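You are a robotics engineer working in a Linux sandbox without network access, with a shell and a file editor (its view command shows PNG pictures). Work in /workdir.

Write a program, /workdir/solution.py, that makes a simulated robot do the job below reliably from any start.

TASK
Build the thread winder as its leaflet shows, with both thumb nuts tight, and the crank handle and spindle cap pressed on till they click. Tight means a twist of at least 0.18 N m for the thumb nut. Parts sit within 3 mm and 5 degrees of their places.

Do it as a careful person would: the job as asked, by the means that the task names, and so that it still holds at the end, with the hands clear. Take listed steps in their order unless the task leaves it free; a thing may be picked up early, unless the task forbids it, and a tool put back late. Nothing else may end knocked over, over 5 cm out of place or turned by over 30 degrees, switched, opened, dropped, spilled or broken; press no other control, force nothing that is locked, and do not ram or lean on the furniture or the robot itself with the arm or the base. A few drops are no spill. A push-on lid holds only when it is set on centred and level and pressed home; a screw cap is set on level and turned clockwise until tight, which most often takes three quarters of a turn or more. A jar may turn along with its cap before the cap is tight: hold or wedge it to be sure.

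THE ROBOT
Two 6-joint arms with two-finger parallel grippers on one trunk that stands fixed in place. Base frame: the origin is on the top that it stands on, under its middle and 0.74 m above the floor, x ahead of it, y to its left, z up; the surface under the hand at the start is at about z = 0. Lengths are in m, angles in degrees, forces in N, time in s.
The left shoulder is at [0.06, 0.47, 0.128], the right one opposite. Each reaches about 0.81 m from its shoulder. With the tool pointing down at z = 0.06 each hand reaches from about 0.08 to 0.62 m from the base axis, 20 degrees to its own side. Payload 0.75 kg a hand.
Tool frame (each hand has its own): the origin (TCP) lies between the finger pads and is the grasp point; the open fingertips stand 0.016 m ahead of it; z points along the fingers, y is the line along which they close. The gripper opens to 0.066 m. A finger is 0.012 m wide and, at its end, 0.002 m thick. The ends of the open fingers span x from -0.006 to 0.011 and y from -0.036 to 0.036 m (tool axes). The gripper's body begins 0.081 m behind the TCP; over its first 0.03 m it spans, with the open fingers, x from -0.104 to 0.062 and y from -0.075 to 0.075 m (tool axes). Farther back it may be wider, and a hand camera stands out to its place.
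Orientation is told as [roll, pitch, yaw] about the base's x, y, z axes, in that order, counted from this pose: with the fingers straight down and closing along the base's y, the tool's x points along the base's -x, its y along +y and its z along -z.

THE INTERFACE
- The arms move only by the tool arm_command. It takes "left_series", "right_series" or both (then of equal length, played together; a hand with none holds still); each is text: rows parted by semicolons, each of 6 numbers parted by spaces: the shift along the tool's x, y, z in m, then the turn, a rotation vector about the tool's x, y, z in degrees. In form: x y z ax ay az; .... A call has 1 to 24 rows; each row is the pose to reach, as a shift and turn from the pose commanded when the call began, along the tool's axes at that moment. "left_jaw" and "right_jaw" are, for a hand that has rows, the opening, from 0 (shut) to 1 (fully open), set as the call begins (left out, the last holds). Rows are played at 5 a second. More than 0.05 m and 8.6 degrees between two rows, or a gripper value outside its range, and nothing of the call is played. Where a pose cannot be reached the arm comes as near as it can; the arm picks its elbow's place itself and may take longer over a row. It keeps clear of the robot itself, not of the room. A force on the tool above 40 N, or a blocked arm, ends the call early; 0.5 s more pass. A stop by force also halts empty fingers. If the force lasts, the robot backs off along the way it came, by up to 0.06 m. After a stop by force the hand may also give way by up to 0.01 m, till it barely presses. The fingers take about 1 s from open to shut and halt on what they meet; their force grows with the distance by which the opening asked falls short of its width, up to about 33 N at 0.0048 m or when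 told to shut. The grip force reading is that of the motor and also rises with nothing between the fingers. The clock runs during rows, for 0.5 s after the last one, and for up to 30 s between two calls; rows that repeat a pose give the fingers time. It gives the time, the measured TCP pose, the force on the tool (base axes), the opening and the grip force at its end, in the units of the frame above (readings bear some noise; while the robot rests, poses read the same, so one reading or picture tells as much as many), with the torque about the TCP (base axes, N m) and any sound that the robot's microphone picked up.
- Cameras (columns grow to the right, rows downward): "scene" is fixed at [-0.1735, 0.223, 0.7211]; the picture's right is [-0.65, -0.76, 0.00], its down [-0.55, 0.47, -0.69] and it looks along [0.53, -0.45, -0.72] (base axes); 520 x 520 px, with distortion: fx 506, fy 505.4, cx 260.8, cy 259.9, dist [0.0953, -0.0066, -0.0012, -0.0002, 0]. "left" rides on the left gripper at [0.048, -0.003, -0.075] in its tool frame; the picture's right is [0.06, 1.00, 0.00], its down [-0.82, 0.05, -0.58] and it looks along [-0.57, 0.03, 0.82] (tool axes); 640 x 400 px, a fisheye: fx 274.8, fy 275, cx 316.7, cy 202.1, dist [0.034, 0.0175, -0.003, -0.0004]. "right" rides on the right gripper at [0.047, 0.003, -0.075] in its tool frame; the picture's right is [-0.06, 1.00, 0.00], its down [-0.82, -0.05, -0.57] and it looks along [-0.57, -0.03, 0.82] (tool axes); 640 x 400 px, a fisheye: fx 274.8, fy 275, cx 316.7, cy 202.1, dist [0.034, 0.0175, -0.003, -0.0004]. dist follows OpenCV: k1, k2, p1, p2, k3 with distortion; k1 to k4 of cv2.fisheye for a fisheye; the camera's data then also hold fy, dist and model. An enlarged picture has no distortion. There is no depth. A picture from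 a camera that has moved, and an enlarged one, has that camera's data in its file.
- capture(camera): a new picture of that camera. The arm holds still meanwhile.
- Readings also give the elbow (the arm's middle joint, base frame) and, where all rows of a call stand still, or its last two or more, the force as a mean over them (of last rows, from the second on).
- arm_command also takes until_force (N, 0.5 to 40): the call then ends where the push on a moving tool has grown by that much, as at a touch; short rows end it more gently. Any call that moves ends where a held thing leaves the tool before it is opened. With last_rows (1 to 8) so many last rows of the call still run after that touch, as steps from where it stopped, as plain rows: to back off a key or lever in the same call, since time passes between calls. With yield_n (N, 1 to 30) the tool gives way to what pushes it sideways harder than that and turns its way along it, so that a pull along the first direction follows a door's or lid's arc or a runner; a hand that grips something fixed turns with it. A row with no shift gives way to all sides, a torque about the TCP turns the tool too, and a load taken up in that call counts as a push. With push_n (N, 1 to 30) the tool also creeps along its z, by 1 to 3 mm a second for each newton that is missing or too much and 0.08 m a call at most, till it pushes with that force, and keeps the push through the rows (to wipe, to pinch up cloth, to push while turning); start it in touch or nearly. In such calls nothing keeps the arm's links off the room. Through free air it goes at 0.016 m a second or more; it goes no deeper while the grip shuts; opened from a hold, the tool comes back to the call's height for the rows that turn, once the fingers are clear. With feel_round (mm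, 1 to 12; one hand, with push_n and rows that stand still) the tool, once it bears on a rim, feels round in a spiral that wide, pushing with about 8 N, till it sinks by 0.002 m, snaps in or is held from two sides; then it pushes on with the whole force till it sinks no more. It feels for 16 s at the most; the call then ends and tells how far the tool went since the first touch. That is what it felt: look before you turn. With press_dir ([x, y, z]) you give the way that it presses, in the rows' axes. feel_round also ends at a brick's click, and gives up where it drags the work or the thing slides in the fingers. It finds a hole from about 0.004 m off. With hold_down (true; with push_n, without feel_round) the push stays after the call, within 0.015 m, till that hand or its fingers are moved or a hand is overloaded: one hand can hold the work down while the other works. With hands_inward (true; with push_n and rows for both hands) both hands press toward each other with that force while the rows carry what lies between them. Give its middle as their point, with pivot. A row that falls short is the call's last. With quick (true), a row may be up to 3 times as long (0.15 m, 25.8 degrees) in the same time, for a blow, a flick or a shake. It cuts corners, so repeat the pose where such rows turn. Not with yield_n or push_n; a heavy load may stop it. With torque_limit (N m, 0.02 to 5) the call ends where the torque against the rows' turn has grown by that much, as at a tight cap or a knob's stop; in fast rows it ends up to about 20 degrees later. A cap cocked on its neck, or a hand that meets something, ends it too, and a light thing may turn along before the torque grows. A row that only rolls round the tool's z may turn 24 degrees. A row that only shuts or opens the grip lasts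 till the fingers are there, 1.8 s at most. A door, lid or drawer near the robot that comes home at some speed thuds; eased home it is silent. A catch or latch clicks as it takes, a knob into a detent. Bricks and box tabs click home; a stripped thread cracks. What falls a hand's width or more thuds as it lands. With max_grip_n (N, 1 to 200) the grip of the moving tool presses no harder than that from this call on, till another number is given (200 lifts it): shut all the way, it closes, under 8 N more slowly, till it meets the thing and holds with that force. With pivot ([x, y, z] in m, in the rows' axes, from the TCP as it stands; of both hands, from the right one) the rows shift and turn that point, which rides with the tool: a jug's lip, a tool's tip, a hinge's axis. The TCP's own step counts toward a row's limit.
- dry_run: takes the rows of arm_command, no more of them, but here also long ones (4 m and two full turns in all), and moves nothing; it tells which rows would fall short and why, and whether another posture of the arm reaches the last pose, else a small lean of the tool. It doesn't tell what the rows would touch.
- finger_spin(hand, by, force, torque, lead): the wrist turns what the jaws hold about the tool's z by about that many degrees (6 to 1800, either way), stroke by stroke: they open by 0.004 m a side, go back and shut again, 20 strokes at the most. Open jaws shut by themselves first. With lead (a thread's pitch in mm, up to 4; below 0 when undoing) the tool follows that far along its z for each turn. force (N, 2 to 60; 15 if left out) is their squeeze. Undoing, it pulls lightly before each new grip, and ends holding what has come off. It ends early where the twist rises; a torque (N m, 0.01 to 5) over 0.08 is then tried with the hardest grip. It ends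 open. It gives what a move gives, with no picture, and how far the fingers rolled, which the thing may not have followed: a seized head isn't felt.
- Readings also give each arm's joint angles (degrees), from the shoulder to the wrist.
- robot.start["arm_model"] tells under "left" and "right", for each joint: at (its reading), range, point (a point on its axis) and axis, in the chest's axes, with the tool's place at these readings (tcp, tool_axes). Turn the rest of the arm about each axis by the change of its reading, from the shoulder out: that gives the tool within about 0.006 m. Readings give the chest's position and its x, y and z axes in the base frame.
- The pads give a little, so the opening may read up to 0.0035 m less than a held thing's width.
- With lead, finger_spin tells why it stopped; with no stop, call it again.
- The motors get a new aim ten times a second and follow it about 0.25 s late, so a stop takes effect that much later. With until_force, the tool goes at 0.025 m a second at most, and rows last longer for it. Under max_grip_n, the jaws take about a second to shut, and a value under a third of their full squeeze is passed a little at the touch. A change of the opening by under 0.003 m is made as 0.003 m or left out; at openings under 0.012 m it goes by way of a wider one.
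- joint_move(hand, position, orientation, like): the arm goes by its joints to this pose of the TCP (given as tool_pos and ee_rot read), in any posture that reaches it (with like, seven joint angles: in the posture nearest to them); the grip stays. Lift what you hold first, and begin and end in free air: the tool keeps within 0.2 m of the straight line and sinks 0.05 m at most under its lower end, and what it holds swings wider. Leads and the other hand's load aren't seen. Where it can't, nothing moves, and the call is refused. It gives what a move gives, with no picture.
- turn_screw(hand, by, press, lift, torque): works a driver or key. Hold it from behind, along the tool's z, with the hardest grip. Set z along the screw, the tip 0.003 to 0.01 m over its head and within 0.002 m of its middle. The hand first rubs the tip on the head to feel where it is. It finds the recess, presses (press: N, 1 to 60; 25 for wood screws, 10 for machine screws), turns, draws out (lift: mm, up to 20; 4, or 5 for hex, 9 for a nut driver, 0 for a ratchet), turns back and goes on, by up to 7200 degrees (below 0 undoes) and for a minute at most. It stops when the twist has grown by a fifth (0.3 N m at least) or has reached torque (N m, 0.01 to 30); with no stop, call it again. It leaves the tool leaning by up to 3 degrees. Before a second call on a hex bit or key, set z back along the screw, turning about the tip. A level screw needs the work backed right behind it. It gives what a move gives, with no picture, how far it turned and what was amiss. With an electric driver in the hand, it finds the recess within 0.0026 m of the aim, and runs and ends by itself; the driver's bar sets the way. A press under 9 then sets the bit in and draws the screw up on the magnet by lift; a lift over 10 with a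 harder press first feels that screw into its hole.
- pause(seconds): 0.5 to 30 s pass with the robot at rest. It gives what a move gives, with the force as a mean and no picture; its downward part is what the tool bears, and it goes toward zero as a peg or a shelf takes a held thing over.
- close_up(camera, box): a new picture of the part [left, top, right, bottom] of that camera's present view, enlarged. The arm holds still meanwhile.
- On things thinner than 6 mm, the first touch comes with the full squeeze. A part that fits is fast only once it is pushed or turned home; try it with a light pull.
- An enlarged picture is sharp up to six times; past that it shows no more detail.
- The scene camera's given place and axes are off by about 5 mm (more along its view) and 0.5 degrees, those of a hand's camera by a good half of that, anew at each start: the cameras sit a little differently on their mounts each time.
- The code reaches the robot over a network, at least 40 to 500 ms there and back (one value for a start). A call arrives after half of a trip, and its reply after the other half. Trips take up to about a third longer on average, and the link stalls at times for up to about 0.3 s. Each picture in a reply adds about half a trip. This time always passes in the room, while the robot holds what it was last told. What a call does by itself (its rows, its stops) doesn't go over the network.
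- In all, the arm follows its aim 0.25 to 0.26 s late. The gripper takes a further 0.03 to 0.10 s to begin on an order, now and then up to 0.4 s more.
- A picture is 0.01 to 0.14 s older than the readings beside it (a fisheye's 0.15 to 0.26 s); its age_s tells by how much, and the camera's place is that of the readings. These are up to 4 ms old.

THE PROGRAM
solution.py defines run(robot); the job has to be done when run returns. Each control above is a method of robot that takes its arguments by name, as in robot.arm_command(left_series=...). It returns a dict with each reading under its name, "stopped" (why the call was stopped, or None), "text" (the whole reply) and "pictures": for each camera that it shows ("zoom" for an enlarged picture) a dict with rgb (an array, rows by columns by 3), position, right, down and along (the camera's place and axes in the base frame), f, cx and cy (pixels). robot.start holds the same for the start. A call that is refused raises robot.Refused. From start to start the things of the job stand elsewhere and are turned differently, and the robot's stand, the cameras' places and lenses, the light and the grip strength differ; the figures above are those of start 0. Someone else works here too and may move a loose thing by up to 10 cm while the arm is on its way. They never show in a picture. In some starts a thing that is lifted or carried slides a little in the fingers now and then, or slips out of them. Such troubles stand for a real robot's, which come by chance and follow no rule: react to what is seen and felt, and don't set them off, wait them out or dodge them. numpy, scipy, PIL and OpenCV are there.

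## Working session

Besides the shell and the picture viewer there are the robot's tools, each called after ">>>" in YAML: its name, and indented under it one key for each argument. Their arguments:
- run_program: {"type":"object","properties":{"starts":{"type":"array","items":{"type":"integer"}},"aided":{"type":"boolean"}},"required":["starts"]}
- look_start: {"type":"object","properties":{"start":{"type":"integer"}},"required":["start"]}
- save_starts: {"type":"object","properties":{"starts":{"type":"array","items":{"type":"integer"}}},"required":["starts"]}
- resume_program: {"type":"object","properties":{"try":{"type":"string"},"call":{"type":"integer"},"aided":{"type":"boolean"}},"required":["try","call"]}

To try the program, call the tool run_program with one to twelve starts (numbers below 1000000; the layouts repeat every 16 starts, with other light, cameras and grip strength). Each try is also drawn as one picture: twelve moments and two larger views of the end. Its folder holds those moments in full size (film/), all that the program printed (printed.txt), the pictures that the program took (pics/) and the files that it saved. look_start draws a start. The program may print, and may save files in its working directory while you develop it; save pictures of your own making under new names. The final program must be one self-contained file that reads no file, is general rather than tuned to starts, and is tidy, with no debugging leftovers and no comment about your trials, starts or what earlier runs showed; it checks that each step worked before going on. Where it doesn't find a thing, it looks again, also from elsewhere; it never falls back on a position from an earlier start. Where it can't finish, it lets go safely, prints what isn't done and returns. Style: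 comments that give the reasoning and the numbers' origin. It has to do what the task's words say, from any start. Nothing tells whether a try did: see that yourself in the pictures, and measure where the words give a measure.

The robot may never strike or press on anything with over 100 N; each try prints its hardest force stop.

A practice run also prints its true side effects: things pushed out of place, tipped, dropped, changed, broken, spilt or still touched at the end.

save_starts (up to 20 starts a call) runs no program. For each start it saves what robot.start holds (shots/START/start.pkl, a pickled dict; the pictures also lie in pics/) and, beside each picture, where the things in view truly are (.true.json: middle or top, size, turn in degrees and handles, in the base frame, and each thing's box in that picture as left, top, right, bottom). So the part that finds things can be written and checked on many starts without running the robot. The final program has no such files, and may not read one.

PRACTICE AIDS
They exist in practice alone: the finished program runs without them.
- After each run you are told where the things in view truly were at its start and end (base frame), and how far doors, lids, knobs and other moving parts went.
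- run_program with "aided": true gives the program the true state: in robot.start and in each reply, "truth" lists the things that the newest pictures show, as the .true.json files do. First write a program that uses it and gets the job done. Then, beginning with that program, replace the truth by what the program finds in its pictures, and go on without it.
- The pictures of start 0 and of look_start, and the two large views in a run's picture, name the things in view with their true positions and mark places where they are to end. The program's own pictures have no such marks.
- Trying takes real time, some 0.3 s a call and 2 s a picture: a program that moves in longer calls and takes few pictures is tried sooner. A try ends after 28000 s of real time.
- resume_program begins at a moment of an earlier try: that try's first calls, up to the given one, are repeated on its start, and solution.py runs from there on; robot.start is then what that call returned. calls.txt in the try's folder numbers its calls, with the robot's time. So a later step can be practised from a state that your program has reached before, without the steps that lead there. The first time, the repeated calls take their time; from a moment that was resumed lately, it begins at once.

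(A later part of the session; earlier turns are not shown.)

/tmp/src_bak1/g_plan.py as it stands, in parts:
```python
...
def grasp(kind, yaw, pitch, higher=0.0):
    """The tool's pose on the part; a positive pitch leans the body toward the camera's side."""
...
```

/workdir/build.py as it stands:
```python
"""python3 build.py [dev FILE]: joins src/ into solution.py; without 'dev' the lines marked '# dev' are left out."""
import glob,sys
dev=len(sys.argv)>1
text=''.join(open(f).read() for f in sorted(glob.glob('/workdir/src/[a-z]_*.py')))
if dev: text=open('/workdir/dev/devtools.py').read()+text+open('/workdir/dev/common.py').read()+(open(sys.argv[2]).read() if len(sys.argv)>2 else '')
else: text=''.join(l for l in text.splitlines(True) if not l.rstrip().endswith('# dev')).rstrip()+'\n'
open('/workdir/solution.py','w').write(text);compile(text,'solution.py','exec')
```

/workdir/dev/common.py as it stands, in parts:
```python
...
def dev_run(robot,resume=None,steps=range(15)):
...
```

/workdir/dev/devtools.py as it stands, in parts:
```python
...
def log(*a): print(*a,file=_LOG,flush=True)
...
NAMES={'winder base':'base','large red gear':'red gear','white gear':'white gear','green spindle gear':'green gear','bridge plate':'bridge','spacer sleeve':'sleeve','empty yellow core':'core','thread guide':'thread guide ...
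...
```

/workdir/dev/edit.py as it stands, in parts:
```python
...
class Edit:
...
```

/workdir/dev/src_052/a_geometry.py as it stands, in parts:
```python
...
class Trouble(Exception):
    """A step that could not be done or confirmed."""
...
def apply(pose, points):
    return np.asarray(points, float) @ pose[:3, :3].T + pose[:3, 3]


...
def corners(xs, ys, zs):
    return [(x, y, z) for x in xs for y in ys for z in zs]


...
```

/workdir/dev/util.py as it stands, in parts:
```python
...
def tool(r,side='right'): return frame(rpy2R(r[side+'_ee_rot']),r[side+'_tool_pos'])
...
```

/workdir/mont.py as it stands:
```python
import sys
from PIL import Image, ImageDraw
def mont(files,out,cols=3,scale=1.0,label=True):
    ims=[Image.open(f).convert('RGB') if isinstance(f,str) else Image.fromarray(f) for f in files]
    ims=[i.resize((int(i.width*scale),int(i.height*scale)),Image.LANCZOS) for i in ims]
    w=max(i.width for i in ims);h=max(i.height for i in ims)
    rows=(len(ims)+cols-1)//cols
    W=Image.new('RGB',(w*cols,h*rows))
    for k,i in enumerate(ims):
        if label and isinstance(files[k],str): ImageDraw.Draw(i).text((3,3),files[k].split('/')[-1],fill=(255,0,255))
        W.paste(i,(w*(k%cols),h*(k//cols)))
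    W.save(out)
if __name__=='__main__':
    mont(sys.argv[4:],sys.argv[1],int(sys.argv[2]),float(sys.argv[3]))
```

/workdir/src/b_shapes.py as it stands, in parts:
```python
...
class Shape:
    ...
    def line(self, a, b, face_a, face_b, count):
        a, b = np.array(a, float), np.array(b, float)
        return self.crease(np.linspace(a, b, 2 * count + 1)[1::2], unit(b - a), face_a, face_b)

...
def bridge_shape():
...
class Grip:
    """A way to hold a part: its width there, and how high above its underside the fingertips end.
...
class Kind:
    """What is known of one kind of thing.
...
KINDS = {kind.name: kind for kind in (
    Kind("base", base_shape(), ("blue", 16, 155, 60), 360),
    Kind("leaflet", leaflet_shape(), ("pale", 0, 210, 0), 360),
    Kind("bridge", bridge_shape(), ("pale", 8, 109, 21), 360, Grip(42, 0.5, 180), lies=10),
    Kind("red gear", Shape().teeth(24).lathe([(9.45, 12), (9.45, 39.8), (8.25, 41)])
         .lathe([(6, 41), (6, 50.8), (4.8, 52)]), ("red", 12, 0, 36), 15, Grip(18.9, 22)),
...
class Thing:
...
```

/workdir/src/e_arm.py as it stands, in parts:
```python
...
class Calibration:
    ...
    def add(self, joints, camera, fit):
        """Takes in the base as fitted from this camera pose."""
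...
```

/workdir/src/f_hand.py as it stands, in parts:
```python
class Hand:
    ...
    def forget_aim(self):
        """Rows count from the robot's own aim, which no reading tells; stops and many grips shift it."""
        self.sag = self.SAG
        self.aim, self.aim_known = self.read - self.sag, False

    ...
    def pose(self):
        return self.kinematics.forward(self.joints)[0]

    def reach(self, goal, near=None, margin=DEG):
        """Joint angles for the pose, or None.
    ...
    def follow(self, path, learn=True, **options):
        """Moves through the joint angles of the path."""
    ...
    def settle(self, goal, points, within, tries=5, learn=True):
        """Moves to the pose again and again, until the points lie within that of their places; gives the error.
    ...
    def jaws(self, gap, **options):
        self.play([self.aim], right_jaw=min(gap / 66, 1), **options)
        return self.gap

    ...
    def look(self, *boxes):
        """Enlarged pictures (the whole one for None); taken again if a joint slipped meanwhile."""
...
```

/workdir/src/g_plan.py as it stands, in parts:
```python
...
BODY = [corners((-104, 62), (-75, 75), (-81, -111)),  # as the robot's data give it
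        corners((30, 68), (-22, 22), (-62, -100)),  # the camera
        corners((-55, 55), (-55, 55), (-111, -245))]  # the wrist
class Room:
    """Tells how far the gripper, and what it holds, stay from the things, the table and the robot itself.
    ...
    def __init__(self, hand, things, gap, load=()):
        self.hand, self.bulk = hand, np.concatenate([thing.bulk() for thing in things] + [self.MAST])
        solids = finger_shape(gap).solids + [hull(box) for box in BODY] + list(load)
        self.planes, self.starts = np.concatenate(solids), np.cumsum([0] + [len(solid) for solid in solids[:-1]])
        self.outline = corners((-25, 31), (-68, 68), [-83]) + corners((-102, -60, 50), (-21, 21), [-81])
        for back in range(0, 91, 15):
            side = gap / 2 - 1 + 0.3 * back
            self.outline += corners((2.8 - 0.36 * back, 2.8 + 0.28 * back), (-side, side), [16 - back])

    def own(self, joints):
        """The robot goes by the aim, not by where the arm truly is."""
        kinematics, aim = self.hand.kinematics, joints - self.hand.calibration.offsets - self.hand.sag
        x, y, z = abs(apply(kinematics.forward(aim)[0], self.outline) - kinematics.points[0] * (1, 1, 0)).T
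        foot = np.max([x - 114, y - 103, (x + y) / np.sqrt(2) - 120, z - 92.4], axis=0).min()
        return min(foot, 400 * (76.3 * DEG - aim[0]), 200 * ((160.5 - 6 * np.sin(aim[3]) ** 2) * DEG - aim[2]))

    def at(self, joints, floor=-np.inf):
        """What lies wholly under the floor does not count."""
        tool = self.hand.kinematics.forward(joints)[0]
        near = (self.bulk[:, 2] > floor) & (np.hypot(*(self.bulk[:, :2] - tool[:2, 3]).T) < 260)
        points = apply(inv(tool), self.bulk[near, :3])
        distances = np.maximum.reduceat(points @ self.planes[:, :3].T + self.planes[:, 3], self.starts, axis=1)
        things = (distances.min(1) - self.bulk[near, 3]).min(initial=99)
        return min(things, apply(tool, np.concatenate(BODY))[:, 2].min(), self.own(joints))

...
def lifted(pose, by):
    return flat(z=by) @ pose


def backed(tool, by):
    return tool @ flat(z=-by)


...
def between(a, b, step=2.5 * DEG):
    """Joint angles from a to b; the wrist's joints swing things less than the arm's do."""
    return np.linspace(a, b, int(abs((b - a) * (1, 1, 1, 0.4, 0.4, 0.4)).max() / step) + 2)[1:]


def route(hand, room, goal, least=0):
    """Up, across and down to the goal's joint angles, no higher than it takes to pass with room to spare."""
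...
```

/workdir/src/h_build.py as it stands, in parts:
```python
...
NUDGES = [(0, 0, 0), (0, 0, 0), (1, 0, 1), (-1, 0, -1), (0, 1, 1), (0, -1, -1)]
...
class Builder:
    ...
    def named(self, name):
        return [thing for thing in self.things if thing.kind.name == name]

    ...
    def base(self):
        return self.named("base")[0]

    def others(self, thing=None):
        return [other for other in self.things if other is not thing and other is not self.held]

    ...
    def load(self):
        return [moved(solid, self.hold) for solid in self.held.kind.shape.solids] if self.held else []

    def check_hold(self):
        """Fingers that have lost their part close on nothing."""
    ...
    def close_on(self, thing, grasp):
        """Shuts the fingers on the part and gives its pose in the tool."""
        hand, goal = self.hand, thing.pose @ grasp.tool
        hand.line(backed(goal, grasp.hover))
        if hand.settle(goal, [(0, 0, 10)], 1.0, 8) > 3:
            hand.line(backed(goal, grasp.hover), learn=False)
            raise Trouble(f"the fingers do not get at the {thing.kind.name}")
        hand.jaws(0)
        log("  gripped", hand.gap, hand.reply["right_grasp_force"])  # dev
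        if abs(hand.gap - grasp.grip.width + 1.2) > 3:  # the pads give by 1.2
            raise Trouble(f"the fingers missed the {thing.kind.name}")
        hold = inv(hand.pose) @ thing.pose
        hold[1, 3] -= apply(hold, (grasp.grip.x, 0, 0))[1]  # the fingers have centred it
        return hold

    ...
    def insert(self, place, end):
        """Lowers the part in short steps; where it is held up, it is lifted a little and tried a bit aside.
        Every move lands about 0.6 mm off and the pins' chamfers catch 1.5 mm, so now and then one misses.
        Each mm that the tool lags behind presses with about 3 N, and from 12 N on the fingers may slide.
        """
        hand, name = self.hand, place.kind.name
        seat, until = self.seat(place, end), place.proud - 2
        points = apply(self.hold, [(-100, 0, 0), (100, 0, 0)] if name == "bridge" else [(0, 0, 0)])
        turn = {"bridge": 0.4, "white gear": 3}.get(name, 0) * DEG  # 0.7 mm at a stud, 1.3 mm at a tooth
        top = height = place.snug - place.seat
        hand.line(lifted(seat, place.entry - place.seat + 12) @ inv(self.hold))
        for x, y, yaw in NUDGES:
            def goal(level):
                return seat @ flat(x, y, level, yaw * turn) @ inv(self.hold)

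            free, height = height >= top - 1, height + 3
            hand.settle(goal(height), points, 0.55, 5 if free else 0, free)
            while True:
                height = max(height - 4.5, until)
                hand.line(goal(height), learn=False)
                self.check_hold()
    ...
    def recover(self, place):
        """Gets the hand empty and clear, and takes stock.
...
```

```bash
cd /workdir; cat > /tmp/p.py <<'EOF'
import sys; sys.path.insert(0,'dev'); from edit import Edit
with Edit('b_shapes.py') as e:
    e.rep('''    Kind("bridge", bridge_shape(), ("pale", 8, 109, 21), 360, Grip(42, 0.5, 180), lies=10),
''','''    # The bridge is thin, so the fingers reach past it where they can; in its place the gears lie 3.3 under it.
    Kind("bridge", bridge_shape(), ("pale", 8, 109, 21), 360, Grip(42, -1.5, 180), Grip(42, 0.5, 180, cost=1), lies=10),
''')
with Edit('g_plan.py') as e:
    e.rep('''        self.outline = corners((-25, 31)''','''        self.tips = corners((0.5, 10.5), (-gap / 2 - 1.6, gap / 2 + 1.6), [16])
        self.outline = corners((-25, 31)''')
    e.rep('''        """What lies wholly under the floor does not count."""''','''        """What lies wholly under the floor does not count. For the fingertips, 0.5 mm over the table is plenty."""''')
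    e.rep('''        return min(things, apply(tool, np.concatenate(BODY))[:, 2].min(), self.own(joints))''',
'''        body, tips = [apply(tool, points)[:, 2].min() for points in (np.concatenate(BODY), self.tips)]
        return min(things, body, 11 + 6 * tips, self.own(joints))''')
with Edit('h_build.py') as e:
    e.between('''        """Shuts the fingers on the part and gives its pose in the tool."""''','''        hand.jaws(0)
        log("  gripped"''','''        """Shuts the fingers on the part and gives its pose in the tool; if they are held up, they try a bit higher."""
        hand = self.hand
        for goal in [lifted(thing.pose @ grasp.tool, rise) for rise in (0, 2.5)]:
            hand.line(backed(goal, grasp.hover))
            if hand.settle(goal, [(0, 0, 10)], 1.0, 8) < 3:
                break
            hand.line(backed(goal, grasp.hover), learn=False)
            hand.forget_aim()
        else:
            raise Trouble(f"the fingers do not get at the {thing.kind.name}")
''')
    e.rep('''        hand.line(lifted(seat, place.entry - place.seat + 12) @ inv(self.hold))
        for x, y, yaw in NUDGES:''','''        hand.line(lifted(seat, place.entry - place.seat + 12) @ inv(self.hold))
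        self.check_hold()
        for x, y, yaw in NUDGES:''')
EOF
python3 /tmp/p.py; grep -n "forget_aim\|aim_known" src/*.py
```

```text
src/f_hand.py:17:        self.forget_aim()
src/f_hand.py:32:    def forget_aim(self):
src/f_hand.py:35:        self.aim, self.aim_known = self.read - self.sag, False
src/f_hand.py:78:                self.forget_aim()
src/f_hand.py:88:        self.aim, self.aim_known = self.read - self.sag if aim is None else aim, True
src/h_build.py:200:        if not hand.aim_known:
src/h_build.py:269:            hand.forget_aim()
src/h_build.py:632:                self.hand.forget_aim()
```

```bash
cd /workdir; cat > /tmp/p.py <<'EOF'
import sys; sys.path.insert(0,'dev'); from edit import Edit
with Edit('h_build.py') as e:
    e.rep('''        hand = self.hand
        for goal in [lifted(thing.pose''','''        hand, sag = self.hand, self.hand.sag
        for goal in [lifted(thing.pose''')
    e.rep('''            hand.line(backed(goal, grasp.hover), learn=False)
            hand.forget_aim()
''','''            hand.sag = sag  # what held the fingers up was no sag
            hand.line(backed(goal, grasp.hover), learn=False)
''')
EOF
python3 /tmp/p.py; cat > dev/r6.py <<'EOF'
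_mount=Builder.mount
def mount(self,place):
    if not self.fallen:
        self.things.append(Thing(KINDS['rest'],self.named('bridge')[0].pose))
        self.things=[t for t in self.things if t.fitted or t.kind is not place.kind];self.fallen.add(place.kind);self.hand.forget_aim();self.recover(place)
    _mount(self,place)
Builder.mount=mount
def run(robot): dev_run(robot,'/workdir/runs/056_start177/state5.pkl',range(5,7))
EOF
python3 build.py dev dev/r6.py
```

```text
(no output)
```

>>> resume_program:
  try: "056_start177"
  call: 279
  aided: true

```text
start 177: the program ran to its end; ended at 860 s after 265 calls; force stops 0; side effects: none; picture: runs/057_start177/film.png
truly, at the start (base frame, m): winder base middle [0.232, -0.229, 0.033], turned -86.0 degrees; large red gear middle [0.237, 0.024, 0.026], turned -104.0 degrees; white gear middle [0.374, 0.034, 0.006], turned -97.0 degrees; green spindle gear middle [0.447, 0.041, 0.05], turned -57.0 degrees; bridge plate middle [0.355, -0.206, 0.014], turned -91.0 degrees; spacer sleeve middle [0.372, -0.061, 0.009], turned -96.0 degrees; spacer sleeve middle [0.453, -0.026, 0.009], turned -95.0 degrees; empty yellow core middle [0.388, -0.411, 0.031], turned -66.0 degrees; thread guide middle [0.329, -0.429, 0.036], turned -60.0 degrees; tension disc middle [0.393, -0.352, 0.005], turned -89.0 degrees; tension disc middle [0.439, -0.303, 0.005], turned -105.0 degrees; teal thread spool middle [0.34, -0.535, 0.046], turned -123.0 degrees; thumb nut middle [0.414, -0.104, 0.007], turned 96.0 degrees; thumb nut middle [0.456, -0.207, 0.007], turned 106.0 degrees; crank handle middle [0.115, -0.337, 0.019], turned -62.0 degrees; spindle cap middle [0.262, -0.494, 0.008], turned 117.0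 degrees
truly, at the end (base frame, m): winder base middle [0.232, -0.229, 0.033], turned -86.0 degrees; large red gear middle [0.226, -0.147, 0.044], turned -126.0 degrees; white gear middle [0.23, -0.207, 0.024], turned 133.0 degrees; green spindle gear middle [0.233, -0.249, 0.068], turned -78.0 degrees; bridge plate middle [0.228, -0.189, 0.037], turned -86.0 degrees; spacer sleeve middle [0.222, -0.093, 0.024], turned -58.0 degrees; spacer sleeve middle [0.236, -0.287, 0.025], turned -80.0 degrees; empty yellow core middle [0.388, -0.411, 0.031], turned -66.0 degrees; thread guide middle [0.329, -0.429, 0.036], turned -60.0 degrees; tension disc middle [0.393, -0.352, 0.005], turned -89.0 degrees; tension disc middle [0.439, -0.303, 0.005], turned -105.0 degrees; teal thread spool middle [0.34, -0.535, 0.046], turned -123.0 degrees; thumb nut middle [0.222, -0.093, 0.047], turned -3.0 degrees; thumb nut middle [0.456, -0.207, 0.007], turned 106.0 degrees; crank handle middle [0.115, -0.337, 0.019], turned -62.0 degrees; spindle cap middle [0.262, -0.494, 0.008], turned 117.0 degrees
all in place
```

```bash
cd /workdir; grep -v "snap\|play\|route\|candidate\|twist" runs/057_start177/log.txt | head -42 | cut -c1-160
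```

```text
=== step 5 bridge call 257 t 369.9 cpu 1
    fit base 1 share 0.63 n 2259 moved [-0.49 -1.72 -1.77  0.07 -0.26  0.33] sd [0.13 0.11 0.32 0.09 0.08 0.05]
  survey: missing ['bridge'] [('rest', 344.0, -191.0), ('leaflet', 490.0, -193.0), ('spool', 341.0, -521.0), ('core', 385.0, -395.0), ('crank', 117.0, -346.0), 
  choose bridge score -0.8 grip,pitch,turn,end,src,dst [ 3.    0.    0.    0.    7.55 13.27] at [ 287.47 -161.71    9.78]
    fit bridge 1 share 0.89 n 208 moved [-0.4   0.51  1.17 -0.75  0.11 -0.08] sd [0.2  0.25 0.55 2.4  0.41 0.13]
    settle [2.35 0.43] sag [-0.04  0.95  0.52 -0.04 -0.17  0.03]
  gripped 41.300000000000004 24.9
    vantage 37 cost 2.20 (0, 25, 0)
    fit bridge 1 share 0.85 n 203 moved [ 0.05 -0.18 -0.54 -0.36 -0.19  0.04] sd [0.15 0.12 0.29 1.06 0.26 0.11]
    fit base 1 share 0.71 n 358 moved [-0.46 -0.54 -0.6  -0.15  0.08  0.01] sd [1.21 0.51 1.15 0.29 0.28 0.17]
    room now 13.3 planned 13.3
    settle [0.8  0.89 0.66 0.81 0.81 1.22] sag [ 0.    1.02  0.55 -0.07 -0.05  0.09]
    down 24.2 [-0.54 -0.18 25.77  0.07  0.21 -0.12]
    down 19.7 [-0.57  0.17 20.95  0.12  0.1   0.2 ]
    down 15.2 [-1.13  0.46 16.19  0.16  0.25 -0.1 ]
    down 10.7 [-0.97  0.74 11.92  0.22  0.34  0.02]
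    down 6.2 [-0.91  0.51  7.4  -0.08 -0.08 -0.12]
    down 1.7 [-1.09  0.88  3.65  0.09  0.21  0.09]
    down -2.0 [-1.15  0.86  2.09  0.23  0.5   0.14]
    fit bridge 1 share 0.97 n 109 moved [ 0.01  0.06  0.25  0.13 -0.5  -0.13] sd [0.54 0.11 0.34 1.12 0.32 0.12]
  down [-1.14  0.92  2.34  0.36 -0.    0.01]
    fit base 1 share 0.88 n 633 moved [-0.02  0.7   1.73  0.16 -0.18 -0.16] sd [0.63 0.13 0.34 0.22 0.17 0.09]
    fit bridge 1 share 0.98 n 122 moved [-1.07  0.14 -1.39 -0.13  0.27  0.12] sd [0.51 0.14 0.66 0.93 0.47 0.14]
  placed bridge [-1.06  0.14  0.95 -0.13  0.27  0.13]
=== step 6 thumb nut call 324 t 495.8 cpu 70
  choose thumb nut score 12.4 grip,pitch,turn,end,src,dst [ 0.    0.   90.   60.   13.82 12.45] at [399.63 -85.96   0.3 ]
    fit thumb nut 1 share 0.79 n 136 moved [-0.02  0.01 -0.    0.06  0.08 -0.02] sd [0.13 0.2  0.59 0.48 0.5  1.51]
    settle [2.32 0.25] sag [-0.01  0.99  0.64  0.   -0.04 -0.04]
  gripped 25.4 25.6
    vantage 37 cost 0.47 (28, 0, 0)
    fit thumb nut 1 share 0.74 n 130 moved [-0.06 -0.03 -0.42 -0.13  0.16  0.03] sd [0.16 0.22 0.3  0.65 0.78 1.17]
    fit base 1 share 0.76 n 165 moved [ 1.11 -0.72  0.54 -0.48  0.49  0.06] sd [0.18 0.56 0.94 0.25 0.19 0.22]
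    room now 8.6 planned 8.6
    settle [0.93 0.28] sag [-0.04  1.05  0.59 -0.03 -0.03 -0.12]
    down 10.1 [ 0.18 -0.26 10.72  0.2   0.06 -0.02]
    down 5.6 [ 0.17  0.23  6.11  0.3   0.02 -0.  ]
    down 3.6 [ 0.28  0.21  6.09  0.2  -0.07  0.11]
    fit thumb nut 1 share 0.76 n 130 moved [ 0.05  0.04 -0.11 -0.15 -0.31 -0.28] sd [0.16 0.2  0.29 0.62 0.76 1.11]
  down [ 0.04  0.39  6.    0.14 -0.28 -0.28]
    fit base 1 share 0.93 n 73 moved [-0.34  0.4  -1.02  0.05 -0.01 -0.02] sd [0.33 0.57 0.81 0.3  0.28 0.26]
    fit thumb nut 1 share 0.91 n 140 moved [-0.   -0.04  0.2   0.11 -0.01  0.06] sd [0.17 0.22 0.48 0.73 0.79 1.34]
  placed thumb nut [-0.23 -0.21  7.35  0.42 -0.08 -0.12]
```

```bash
cd /workdir; cat > dev/r7.py <<'EOF'
# scenario: parts are let fall on their way
_travel,_mount=Builder.travel,Builder.mount
def travel(self,goal,gap=None,rise=0):
    share=getattr(self,'drop',None)
    if self.held and share is not None and sys._getframe(1).f_code.co_name=='sight':
        self.drop=None;hand=self.hand;name=self.held.kind.name
        way=route(hand,Room(hand,self.others(),hand.gap,self.load()),hand.reach(goal),rise)
        steps=np.concatenate([between(a,b) for a,b in zip([hand.joints]+way[:-1],way)])
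        j=steps[:max(1,int(share*len(steps)))]
        hand.follow(list(j[2::3])+[j[-1]]);z=(hand.pose@self.hold)[2,3]
        hand.jaws(hand.gap+14);hand.jaws(0);hand.look(None)
        log('DROP',name,'share %.2f from z %.0f'%(share,z),[(t['centre'],t.get('foot_top_z')) for t in hand.robot.truth if NAMES.get(t['name'])==name],'call',hand.robot.n)
        self.check_hold()
    _travel(self,goal,gap,rise)
def mount(self,place):
    if not hasattr(self,'rng'): self.rng=np.random.default_rng(int(abs(self.base.pose[0,3])*1000))
    name=place.kind.name;self.drop=None
    p,top={'bridge':(0.8,1),'tension disc':(0.6,1),'thumb nut':(0.35,0.6),'thread guide':(0.5,0.5),'crank':(0.5,0.5)}.get(name,(0.12,0.4))
    if self.rng.random()<p: self.drop=self.rng.uniform(0.1,top)
    _mount(self,place)
Builder.travel,Builder.mount=travel,mount
def run(robot):
    import builtins;builtins.print=lambda *a,**k:(k.get('file') or _LOG).write(' '.join(map(str,a))+'\n') and (k.get('file') or _LOG).flush()
    dev_run(robot)
EOF
python3 build.py dev dev/r7.py
```

```text
(no output)
```

>>> run_program:
  starts: [178,179,180,181,182,183,184,185,186,187]
  aided: true

```text
start 178: the simulator could not run this start; take another

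start 179: the simulator could not run this start; take another

start 180: the simulator could not run this start; take another

start 181: the simulator could not run this start; take another

start 182: the simulator could not run this start; take another

start 183: the program ran to its end; ended at 1886 s after 1030 calls; force stops 0; side effects: none; picture: runs/058_start183/film.png
truly, at the start (base frame, m): winder base middle [0.221, -0.215, 0.033], turned -75.0 degrees; large red gear middle [0.196, 0.023, 0.026], turned -99.0 degrees; white gear middle [0.336, 0.014, 0.006], turned -100.0 degrees; green spindle gear middle [0.446, 0.086, 0.05], turned -78.0 degrees; bridge plate middle [0.385, -0.201, 0.014], turned -99.0 degrees; spacer sleeve middle [0.433, -0.039, 0.009], turned -102.0 degrees; spacer sleeve middle [0.396, -0.051, 0.009], turned -99.0 degrees; empty yellow core middle [0.414, -0.406, 0.031], turned -93.0 degrees; thread guide middle [0.339, -0.451, 0.036], turned -107.0 degrees; tension disc middle [0.395, -0.347, 0.005], turned -113.0 degrees; tension disc middle [0.463, -0.389, 0.005], turned -82.0 degrees; teal thread spool middle [0.43, -0.473, 0.046], turned -95.0 degrees; thumb nut middle [0.456, -0.149, 0.007], turned 75.0 degrees; thumb nut middle [0.46, -0.206, 0.007], turned 76.0 degrees; crank handle middle [0.226, -0.44, 0.019], turned -76.0 degrees; spindle cap middle [0.296, -0.492, 0.008], turned 86.0 degrees
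truly, at the end (base frame, m): winder base middle [0.221, -0.215, 0.033], turned -75.0 degrees; large red gear middle [0.2, -0.135, 0.044], turned -113.0 degrees; white gear middle [0.215, -0.193, 0.024], turned 116.0 degrees; green spindle gear middle [0.226, -0.234, 0.068], turned -61.0 degrees; bridge plate middle [0.211, -0.176, 0.037], turned -75.0 degrees; spacer sleeve middle [0.235, -0.271, 0.024], turned -73.0 degrees; spacer sleeve middle [0.186, -0.082, 0.024], turned -39.0 degrees; empty yellow core middle [0.226, -0.235, 0.076], turned -110.0 degrees; thread guide middle [0.339, -0.451, 0.036], turned -107.0 degrees; tension disc middle [0.395, -0.347, 0.005], turned -113.0 degrees; tension disc middle [0.463, -0.389, 0.005], turned -82.0 degrees; teal thread spool middle [0.43, -0.473, 0.046], turned -95.0 degrees; thumb nut middle [0.186, -0.083, 0.047], turned -63.0 degrees; thumb nut middle [0.235, -0.271, 0.047], turned -32.0 degrees; crank handle middle [0.235, -0.546, 0.011], turned -46.0 degrees; spindle cap middle [0.296, -0.492, 0.008], turned 86.0 degrees

start 184: the program ran to its end; ended at 903 s after 511 calls; force stops 3, the hardest at 44 N; side effects: none; picture: runs/058_start184/film.png
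truly, at the start (base frame, m): winder base middle [0.238, -0.214, 0.033], turned -70.0 degrees; large red gear middle [0.139, 0.012, 0.026], turned -92.0 degrees; white gear middle [0.302, 0.047, 0.006], turned -60.0 degrees; green spindle gear middle [0.49, 0.041, 0.05], turned -93.0 degrees; bridge plate middle [0.394, -0.193, 0.014], turned -92.0 degrees; spacer sleeve middle [0.395, 0.042, 0.009], turned -117.0 degrees; spacer sleeve middle [0.376, -0.026, 0.009], turned -126.0 degrees; empty yellow core middle [0.369, -0.469, 0.031], turned -71.0 degrees; thread guide middle [0.345, -0.418, 0.036], turned -119.0 degrees; tension disc middle [0.39, -0.357, 0.005], turned -76.0 degrees; tension disc middle [0.456, -0.347, 0.005], turned -89.0 degrees; teal thread spool middle [0.429, -0.468, 0.046], turned -61.0 degrees; thumb nut middle [0.46, -0.133, 0.007], turned 84.0 degrees; thumb nut middle [0.455, -0.232, 0.007], turned 79.0 degrees; crank handle middle [0.211, -0.46, 0.019], turned -52.0 degrees; spindle cap middle [0.388, -0.402, 0.008], turned 85.0 degrees
truly, at the end (base frame, m): winder base middle [0.238, -0.214, 0.033], turned -70.0 degrees; large red gear middle [0.209, -0.136, 0.044], turned -2.0 degrees; white gear middle [0.23, -0.193, 0.024], turned 169.0 degrees; green spindle gear middle [0.245, -0.232, 0.068], turned -55.0 degrees; bridge plate middle [0.302, -0.149, 0.004], turned -70.0 degrees; spacer sleeve middle [0.258, -0.268, 0.025], turned -68.0 degrees; spacer sleeve middle [0.191, -0.085, 0.025], turned -75.0 degrees; empty yellow core middle [0.369, -0.469, 0.031], turned -71.0 degrees; thread guide middle [0.345, -0.418, 0.036], turned -119.0 degrees; tension disc middle [0.39, -0.357, 0.005], turned -76.0 degrees; tension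 disc middle [0.456, -0.347, 0.005], turned -89.0 degrees; teal thread spool middle [0.429, -0.468, 0.046], turned -61.0 degrees; thumb nut middle [0.46, -0.133, 0.007], turned 84.0 degrees; thumb nut middle [0.455, -0.232, 0.007], turned 79.0 degrees; crank handle middle [0.211, -0.46, 0.019], turned -52.0 degrees; spindle cap middle [0.388, -0.402, 0.008], turned 85.0 degrees

start 185: the simulator could not run this start; take another

start 186: the program ran to its end; ended at 2259 s after 1101 calls; force stops 0; side effects: none; picture: runs/058_start186/film.png
truly, at the start (base frame, m): winder base middle [0.267, -0.218, 0.033], turned -83.0 degrees; large red gear middle [0.107, -0.067, 0.026], turned -71.0 degrees; white gear middle [0.369, 0.011, 0.006], turned -101.0 degrees; green spindle gear middle [0.44, 0.088, 0.05], turned -115.0 degrees; bridge plate middle [0.396, -0.193, 0.014], turned -89.0 degrees; spacer sleeve middle [0.441, 0.035, 0.009], turned -100.0 degrees; spacer sleeve middle [0.463, -0.071, 0.009], turned -116.0 degrees; empty yellow core middle [0.303, -0.437, 0.031], turned -66.0 degrees; thread guide middle [0.374, -0.354, 0.036], turned -121.0 degrees; tension disc middle [0.457, -0.26, 0.005], turned -81.0 degrees; tension disc middle [0.442, -0.344, 0.005], turned -55.0 degrees; teal thread spool middle [0.406, -0.512, 0.046], turned -72.0 degrees; thumb nut middle [0.456, -0.133, 0.007], turned 87.0 degrees; thumb nut middle [0.458, -0.192, 0.007], turned 98.0 degrees; crank handle middle [0.201, -0.462, 0.019], turned -123.0 degrees; spindle cap middle [0.259, -0.496, 0.008], turned 102.0 degrees
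truly, at the end (base frame, m): winder base middle [0.267, -0.217, 0.033], turned -83.0 degrees; large red gear middle [0.256, -0.135, 0.044], turned -151.0 degrees; white gear middle [0.264, -0.195, 0.024], turned 109.0 degrees; green spindle gear middle [0.269, -0.237, 0.068], turned -130.0 degrees; bridge plate middle [0.261, -0.178, 0.037], turned -83.0 degrees; spacer sleeve middle [0.249, -0.082, 0.024], turned -61.0 degrees; spacer sleeve middle [0.274, -0.275, 0.024], turned -33.0 degrees; empty yellow core middle [0.269, -0.237, 0.076], turned -29.0 degrees; thread guide middle [0.237, -0.312, 0.052], turned 98.0 degrees; tension disc middle [0.249, -0.353, 0.03], turned 122.0 degrees; tension disc middle [0.249, -0.353, 0.021], turned 119.0 degrees; teal thread spool middle [0.313, -0.336, 0.062], turned -49.0 degrees; thumb nut middle [0.249, -0.082, 0.047], turned -40.0 degrees; thumb nut middle [0.274, -0.274, 0.047], turned -10.0 degrees; crank handle middle [0.254, -0.117, 0.078], turned -83.0 degrees; spindle cap middle [0.269, -0.237, 0.116], turned 155.0 degrees

start 187: the program ran to its end; ended at 2034 s after 1023 calls; force stops 0; side effects: winder crank is still touched; picture: runs/058_start187/film.png
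truly, at the start (base frame, m): winder base middle [0.224, -0.249, 0.033], turned -94.0 degrees; large red gear middle [0.162, -0.01, 0.026], turned -79.0 degrees; white gear middle [0.342, 0.007, 0.006], turned -105.0 degrees; green spindle gear middle [0.454, 0.081, 0.05], turned -82.0 degrees; bridge plate middle [0.366, -0.233, 0.014], turned -94.0 degrees; spacer sleeve middle [0.462, 0.006, 0.009], turned -56.0 degrees; spacer sleeve middle [0.414, -0.066, 0.009], turned -125.0 degrees; empty yellow core middle [0.258, -0.447, 0.031], turned -85.0 degrees; thread guide middle [0.424, -0.389, 0.036], turned -68.0 degrees; tension disc middle [0.446, -0.234, 0.005], turned -105.0 degrees; tension disc middle [0.353, -0.421, 0.005], turned -83.0 degrees; teal thread spool middle [0.333, -0.514, 0.046], turned -81.0 degrees; thumb nut middle [0.332, -0.07, 0.007], turned 98.0 degrees; thumb nut middle [0.429, -0.164, 0.007], turned 98.0 degrees; crank handle middle [0.207, -0.478, 0.019], turned -103.0 degrees; spindle cap middle [0.196, -0.541, 0.008], turned 61.0 degrees
truly, at the end (base frame, m): winder base middle [0.224, -0.249, 0.033], turned -94.0 degrees; large red gear middle [0.23, -0.166, 0.044], turned -130.0 degrees; white gear middle [0.225, -0.226, 0.024], turned 97.0 degrees; green spindle gear middle [0.223, -0.268, 0.068], turned -80.0 degrees; bridge plate middle [0.227, -0.209, 0.037], turned -94.0 degrees; spacer sleeve middle [0.22, -0.306, 0.024], turned -46.0 degrees; empty yellow core middle [0.223, -0.268, 0.076], turned -30.0 degrees; thread guide middle [0.424, -0.389, 0.036], turned -68.0 degrees; tension disc middle [0.446, -0.234, 0.005], turned -105.0 degrees; tension disc middle [0.353, -0.421, 0.005], turned -83.0 degrees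; teal thread spool middle [0.333, -0.514, 0.046], turned -81.0 degrees; thumb nut middle [0.234, -0.112, 0.047], turned 14.0 degrees; thumb nut middle [0.22, -0.306, 0.047], turned -32.0 degrees; crank handle middle [0.189, -0.482, 0.02], turned -65.0 degrees; spindle cap middle [0.196, -0.541, 0.008], turned 61.0 degrees; loom base middle [0.27, 0.43, 0.024], turned -90.0 degrees
```

```bash
cd /workdir; df -h . /tmp | cat; du -sh runs; ls -d runs/058*; for s in 183 184 186 187; do echo == $s; grep "DROP\|TROUBLE\|JUDGE" runs/058_start$s/log.txt | cut -c1-190 | uniq | head -22; done
```

```text
Filesystem      Size  Used Avail Use% Mounted on
/dev/vda        252G   23G   59G  28% /
/dev/vda        252G   23G   59G  28% /
21G	runs
runs/058_start178
runs/058_start179
runs/058_start180
runs/058_start181
runs/058_start182
runs/058_start183
runs/058_start184
runs/058_start185
runs/058_start186
runs/058_start187
== 183
DROP bridge share 0.66 from z 137 [([0.315, -0.18, 0.004], [0.0, 0.008])] call 266
  TROUBLE bridge the bridge slipped out of the fingers call 266
DROP crank share 0.33 from z 136 [([0.235, -0.546, 0.011], [-0.004, 0.025])] call 829
  TROUBLE crank the crank slipped out of the fingers call 829
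  TROUBLE crank the crank is out of reach call 861
  TROUBLE crank the crank is out of reach call 890
  TROUBLE crank the crank is not where it should be call 924
  TROUBLE crank the crank is not where it should be call 958
  TROUBLE crank the crank is not where it should be call 992
  TROUBLE crank the crank is not where it should be call 1026
JUDGE crank [422.4 -63.5 -62.8] yaw 29; cap [ 266.8    0.4 -107.3] yaw 0; tension disc [ 39.7 169.6 -16. ] yaw 0; tension disc [ 39.7 169.6 -25. ] yaw 0; thread guide [167.8  94.6 -16. ] yaw
== 184
DROP bridge share 0.89 from z 139 [([0.302, -0.149, 0.004], [0.0, 0.008])] call 252
  TROUBLE bridge the bridge slipped out of the fingers call 252
  TROUBLE bridge the fingers do not get at the bridge call 292
  TROUBLE bridge the fingers do not get at the bridge call 334
  TROUBLE bridge the fingers do not get at the bridge call 376
  TROUBLE bridge the fingers do not get at the bridge call 420
  TROUBLE bridge the fingers do not get at the bridge call 464
  TROUBLE bridge the fingers do not get at the bridge call 506
JUDGE bridge [  0.4  82.  -33.1] yaw 0; thumb nut [136.9 236.  -40.6] yaw 0; thumb nut [ 33.1 197.4 -40.6] yaw 0; core [264.2  35.5 -43.8] yaw 0; crank [ 322.4 -104.1  -58.8] yaw 18; cap [ 2
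== 186
  TROUBLE red gear the red gear is not where it should be call 50
DROP bridge share 0.43 from z 69 [([0.336, -0.186, 0.014], [0.0, 0.027])] call 297
  TROUBLE bridge the bridge slipped out of the fingers call 297
DROP thumb nut share 0.18 from z 56 [([0.441, -0.129, 0.007], [0.0, 0.013]), ([0.458, -0.192, 0.007], [0.0, 0.013])] call 385
  TROUBLE thumb nut the thumb nut slipped out of the fingers call 385
JUDGE all in place
== 187
DROP bridge share 0.85 from z 130 [([0.306, -0.226, 0.012], [0.0, 0.024])] call 248
  TROUBLE bridge the bridge slipped out of the fingers call 248
DROP crank share 0.14 from z 65 [([0.188, -0.48, 0.021], [-0.003, 0.045])] call 814
  TROUBLE crank the crank slipped out of the fingers call 814
  TROUBLE crank the crank is not where it should be call 848
  TROUBLE crank the crank is not where it should be call 882
  TROUBLE crank the crank is not where it should be call 916
  TROUBLE crank the crank is not where it should be call 952
  TROUBLE crank the crank is not where it should be call 986
  TROUBLE crank the crank is not where it should be call 1020
JUDGE crank [333.9 -10.  -62.8] yaw 29; cap [ 273.1   -7.9 -107.3] yaw 0; tension disc [ 29.7 176.4 -16. ] yaw 0; tension disc [ 29.7 176.4 -25. ] yaw 0; thread guide [ 35.1 251.  -16. ] yaw
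```

```bash
cd /workdir; for s in 178 179 180 181 182 185; do echo == $s $(ls runs/058_start$s | tr '\n' ' '); grep "DROP\|TROUBLE\|JUDGE\|=== step" runs/058_start$s/log.txt 2>/dev/null | cut -c1-170 | grep -v "=== step" | uniq | head -12; grep "=== step" runs/058_start$s/log.txt 2>/dev/null | tail -1; tail -1 runs/058_start$s/log.txt 2>/dev/null | cut -c1-150; stat -c %y runs/058_start$s/log.txt; done; free -g | head -2; nproc; ps aux --sort=-%cpu | head -4 | cut -c1-150
```

```text
== 178 fits log.txt pics printed.txt solution.py state0.pkl state1.pkl state10.pkl state11.pkl state2.pkl state3.pkl state4.pkl state5.pkl state6.pkl state7.pkl state8.pkl state9.pkl
DROP tension disc share 0.43 from z 98 [([0.345, -0.352, 0.015], [-0.001, 0.031]), ([0.433, -0.313, 0.005], [0.0, 0.009])] call 870
  TROUBLE tension disc the tension disc slipped out of the fingers call 870
  TROUBLE tension disc the tension disc is not where it should be call 904
  TROUBLE tension disc the tension disc is not where it should be call 938
  TROUBLE tension disc the tension disc is not where it should be call 972
=== step 11 tension disc call 853 t 1528.5 cpu 76
    snap 91 base
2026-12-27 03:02:21.902750417 +0000
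== 179 fits log.txt pics printed.txt solution.py state0.pkl state1.pkl state10.pkl state11.pkl state2.pkl state3.pkl state4.pkl state5.pkl state6.pkl state7.pkl state8.pkl state9.pkl
DROP sleeve share 0.33 from z 37 [([0.368, 0.009, 0.009], [0.0, 0.017]), ([0.478, -0.071, 0.009], [0.0, 0.017])] call 168
  TROUBLE sleeve the sleeve slipped out of the fingers call 168
  TROUBLE sleeve the sleeve is not where it should be call 203
DROP bridge share 0.73 from z 140 [([0.292, -0.165, 0.02], [0.016, 0.024])] call 356
  TROUBLE bridge the bridge slipped out of the fingers call 356
DROP crank share 0.41 from z 136 [([0.303, -0.578, 0.019], [0.0, 0.038])] call 904
  TROUBLE crank the crank slipped out of the fingers call 904
DROP tension disc share 0.10 from z 67 [([0.464, -0.248, 0.005], [0.0, 0.009]), ([0.469, -0.402, 0.005], [0.0, 0.009])] call 1103
  TROUBLE tension disc the tension disc slipped out of the fingers call 1103
=== step 11 tension disc call 1089 t 1726.9 cpu 154
    snap 109 base
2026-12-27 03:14:17.426718283 +0000
== 180 fits log.txt pics printed.txt solution.py state0.pkl state1.pkl state2.pkl state3.pkl state4.pkl state5.pkl state6.pkl state7.pkl state8.pkl state9.pkl
DROP thumb nut share 0.44 from z 179 [([0.271, -0.099, 0.047], [0.041, 0.054]), ([0.471, -0.168, 0.007], [0.0, 0.013])] call 587
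  TROUBLE thumb nut the thumb nut slipped out of the fingers call 587
DROP crank share 0.47 from z 142 [([0.283, -0.459, 0.011], [-0.004, 0.025])] call 956
  TROUBLE crank the crank slipped out of the fingers call 956
=== step 9 crank call 938 t 1511.5 cpu 94
    candidate crank 0.35 0.28 n 234 [  42.75 -554.36   19.91]
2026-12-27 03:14:56.770716516 +0000
== 181 fits log.txt pics printed.txt solution.py state0.pkl state1.pkl state2.pkl state3.pkl state4.pkl state5.pkl state6.pkl state7.pkl state8.pkl state9.pkl
DROP bridge share 0.97 from z 132 [([0.326, -0.213, 0.015], [0.0, 0.031])] call 268
  TROUBLE bridge the bridge slipped out of the fingers call 268
DROP crank share 0.27 from z 85 [([0.248, -0.416, 0.02], [-0.004, 0.043])] call 818
  TROUBLE crank the crank slipped out of the fingers call 818
  TROUBLE crank the fingers missed the crank call 860
=== step 9 crank call 803 t 1471.1 cpu 107
      play 20 t 1666.2 F [4.6, 8.2, 4.4] gap 66.1 off [-0.1   0.24  0.42  0.29 -0.15  0.16] 
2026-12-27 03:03:36.142747083 +0000
== 182 fits log.txt pics printed.txt solution.py state0.pkl state1.pkl state10.pkl state11.pkl state2.pkl state3.pkl state4.pkl state5.pkl state6.pkl state7.pkl state8.pkl state9.pkl
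DROP sleeve share 0.37 from z 156 [([0.22, -0.067, 0.025], [0.016, 0.033]), ([0.385, -0.081, 0.026], [0.018, 0.035])] call 265
  TROUBLE sleeve the sleeve slipped out of the fingers call 265
DROP bridge share 0.64 from z 137 [([0.319, -0.172, 0.01], [0.0, 0.02])] call 343
  TROUBLE bridge the bridge slipped out of the fingers call 343
DROP thumb nut share 0.20 from z 130 [([0.466, -0.14, 0.007], [0.0, 0.013]), ([0.22, -0.067, 0.047], [0.041, 0.054])] call 608
  TROUBLE thumb nut the thumb nut slipped out of the fingers call 608
DROP tension disc share 0.36 from z 99 [([0.463, -0.259, 0.005], [0.0, 0.009]), ([0.35, -0.369, 0.005], [0.0, 0.009])] call 991
  TROUBLE tension disc the tension disc slipped out of the fingers call 991
=== step 11 tension disc call 976 t 1928.5 cpu 150
    fit base 1 share 0.67 n 1889 moved [ 0.32 -0.26 -0.39  0.05 -0.16 -0.15] sd [0.16 0.11 0.33 0.09 0.09 0.06]
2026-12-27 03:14:21.234718112 +0000
== 185 fits log.txt pics printed.txt solution.py state0.pkl state1.pkl state2.pkl state3.pkl state4.pkl state5.pkl state6.pkl state7.pkl state8.pkl state9.pkl
DROP white gear share 0.38 from z 92 [([0.3, -0.039, 0.015], [-0.003, 0.033])] call 127
  TROUBLE white gear the white gear slipped out of the fingers call 127
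  TROUBLE sleeve the sleeve is not where it should be call 247
DROP thumb nut share 0.32 from z 39 [([0.393, -0.144, 0.007], [0.0, 0.013]), ([0.452, -0.201, 0.007], [0.0, 0.013])] call 363
  TROUBLE thumb nut the thumb nut slipped out of the fingers call 363
DROP crank share 0.36 from z 89 [([0.262, -0.41, 0.011], [-0.004, 0.025])] call 977
  TROUBLE crank the crank slipped out of the fingers call 977
=== step 9 crank call 962 t 1752.9 cpu 153
    candidate cap 0.95 0.90 n 651 [ 285.44 -502.08   -0.48]
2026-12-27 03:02:23.266750355 +0000
               total        used        free      shared  buff/cache   available
Mem:               3           0           3           0           0           3
2
USER       PID %CPU %MEM    VSZ   RSS TTY      STAT START   TIME COMMAND
agent     4863 10.5  0.0   5764  2952 ?        S    03:38   0:00 bash /dev/fd/3
root         1  0.9  0.3  67736 14608 ?        S<Ll Dec26   6:11 /process_api --firecracker-init --addr 0.0.0.0:2024 --max-ws-buffer-size 32768 --bloc
```

```bash
cd /workdir; grep -A200 -m1 "TROUBLE bridge" runs/058_start184/log.txt | grep -v "route rise\|candidate\|snap\|play.*gap 6[56]" | head -26 | cut -c1-210; python3 mont.py /tmp/a.png 3 0.9 $(ls runs/058_start184/fits/*bridge.png | tail -1) $(ls runs/058_start183/film/* | tail -1) $(ls runs/058_start187/film/* | tail -1)
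```

```text
  TROUBLE bridge the bridge slipped out of the fingers call 252
    fit base 1 share 0.55 n 2646 moved [-0.93 -1.84 -1.07 -0.02 -0.09  0.42] sd [0.12 0.1  0.27 0.09 0.08 0.05]
  survey: missing [] [('rest', 393.0, -187.0), ('leaflet', 498.0, -217.0), ('bridge', 300.0, -143.0), ('spool', 431.0, -462.0), ('core', 372.0, -463.0), ('crank', 224.0, -472.0), ('cap', 390.0, -397.0), ('thumb
  choose bridge score -21.4 grip,pitch,turn,end,src,dst [  1.     0.     0.     0.   -18.72  12.4 ] at [ 299.71 -143.43    0.04]
      play 22 t 425.6 F [5.0, 7.1, -0.9] gap 60.0 off [ 0.08  0.24 -0.47 -0.05 -0.02 -0.21] 
    fit bridge 1 share 0.95 n 220 moved [-0.45  0.63 -0.07 -0.09 -0.18 -0.15] sd [0.22 0.11 0.46 0.49 0.29 0.11]
      play 3 t 428.1 F [0.7, 1.5, -1.5] gap 60.0 off [-0.04 -0.14  0.07 -0.06 -0.16 -0.17] 
      play 6 t 430.0 F [-3.5, -5.9, 25.8] gap 61.2 off [-0.14 -1.74 -0.85  0.02  2.03 -0.27] 
      play 4 t 431.4 F [-4.9, -8.0, 21.2] gap 61.0 off [-0.15 -1.83 -0.72  0.05  1.86 -0.3 ] 
    settle [5.63 5.64] sag [-0.04  0.45  0.33 -0.02  0.51 -0.14]
      play 5 t 433.0 F [-2.2, -3.5, -1.4] gap 60.0 off [-0.05 -0.28  0.31 -0.06 -0.25  0.02] 
      play 3 t 434.1 F [0.5, -0.5, 0.1] gap 60.0 off [-0.04 -0.02  0.03 -0.03 -0.    0.  ] 
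      play 6 t 436.0 F [-7.8, -9.8, 17.9] gap 60.7 off [-0.09 -1.69 -0.38  0.05  1.39 -0.04] 
      play 4 t 437.4 F [-6.7, -8.8, 25.0] gap 61.2 off [-0.09 -1.69 -0.37 -0.01  1.3  -0.  ] 
    settle [4.6  4.68] sag [ 0.   -0.02  0.33 -0.01  0.8   0.  ]
      play 5 t 439.0 F [2.0, 1.6, -1.2] gap 60.0 off [-0.15 -0.17  0.17  0.06 -0.05 -0.15] 
bridge: the fingers do not get at the bridge
  TROUBLE bridge the fingers do not get at the bridge call 292
    fit base 1 share 0.62 n 2778 moved [-0.07  0.07  0.24  0.03  0.02  0.08] sd [0.12 0.09 0.24 0.09 0.08 0.05]
  survey: missing [] [('rest', 393.0, -187.0), ('leaflet', 498.0, -217.0), ('bridge', 300.0, -143.0), ('spool', 431.0, -462.0), ('core', 372.0, -463.0), ('crank', 224.0, -472.0), ('cap', 390.0, -397.0), ('thumb
  choose bridge score -21.2 grip,pitch,turn,end,src,dst [  1.     0.     0.     0.   -18.49  12.4 ] at [ 299.56 -143.36    0.82]
      play 23 t 510.6 F [5.6, 7.1, -0.6] gap 60.0 off [ 0.19  0.29 -0.38  0.02 -0.1  -0.17] 
    fit bridge 1 share 0.98 n 221 moved [-0.2   0.7  -0.88 -0.02 -0.41 -0.2 ] sd [0.21 0.11 0.46 0.54 0.3  0.11]
      play 3 t 513.1 F [0.1, 1.2, -1.3] gap 60.0 off [-0.01 -0.05 -0.04 -0.14  0.21  0.09] 
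      play 6 t 514.9 F [-5.6, -8.1, 23.2] gap 61.2 off [-0.04 -1.81 -0.73 -0.09  1.76  0.09] 
      play 4 t 516.4 F [-2.4, -4.8, 30.1] gap 61.5 off [-0.08 -1.97 -0.51 -0.02  1.42  0.01] 
```

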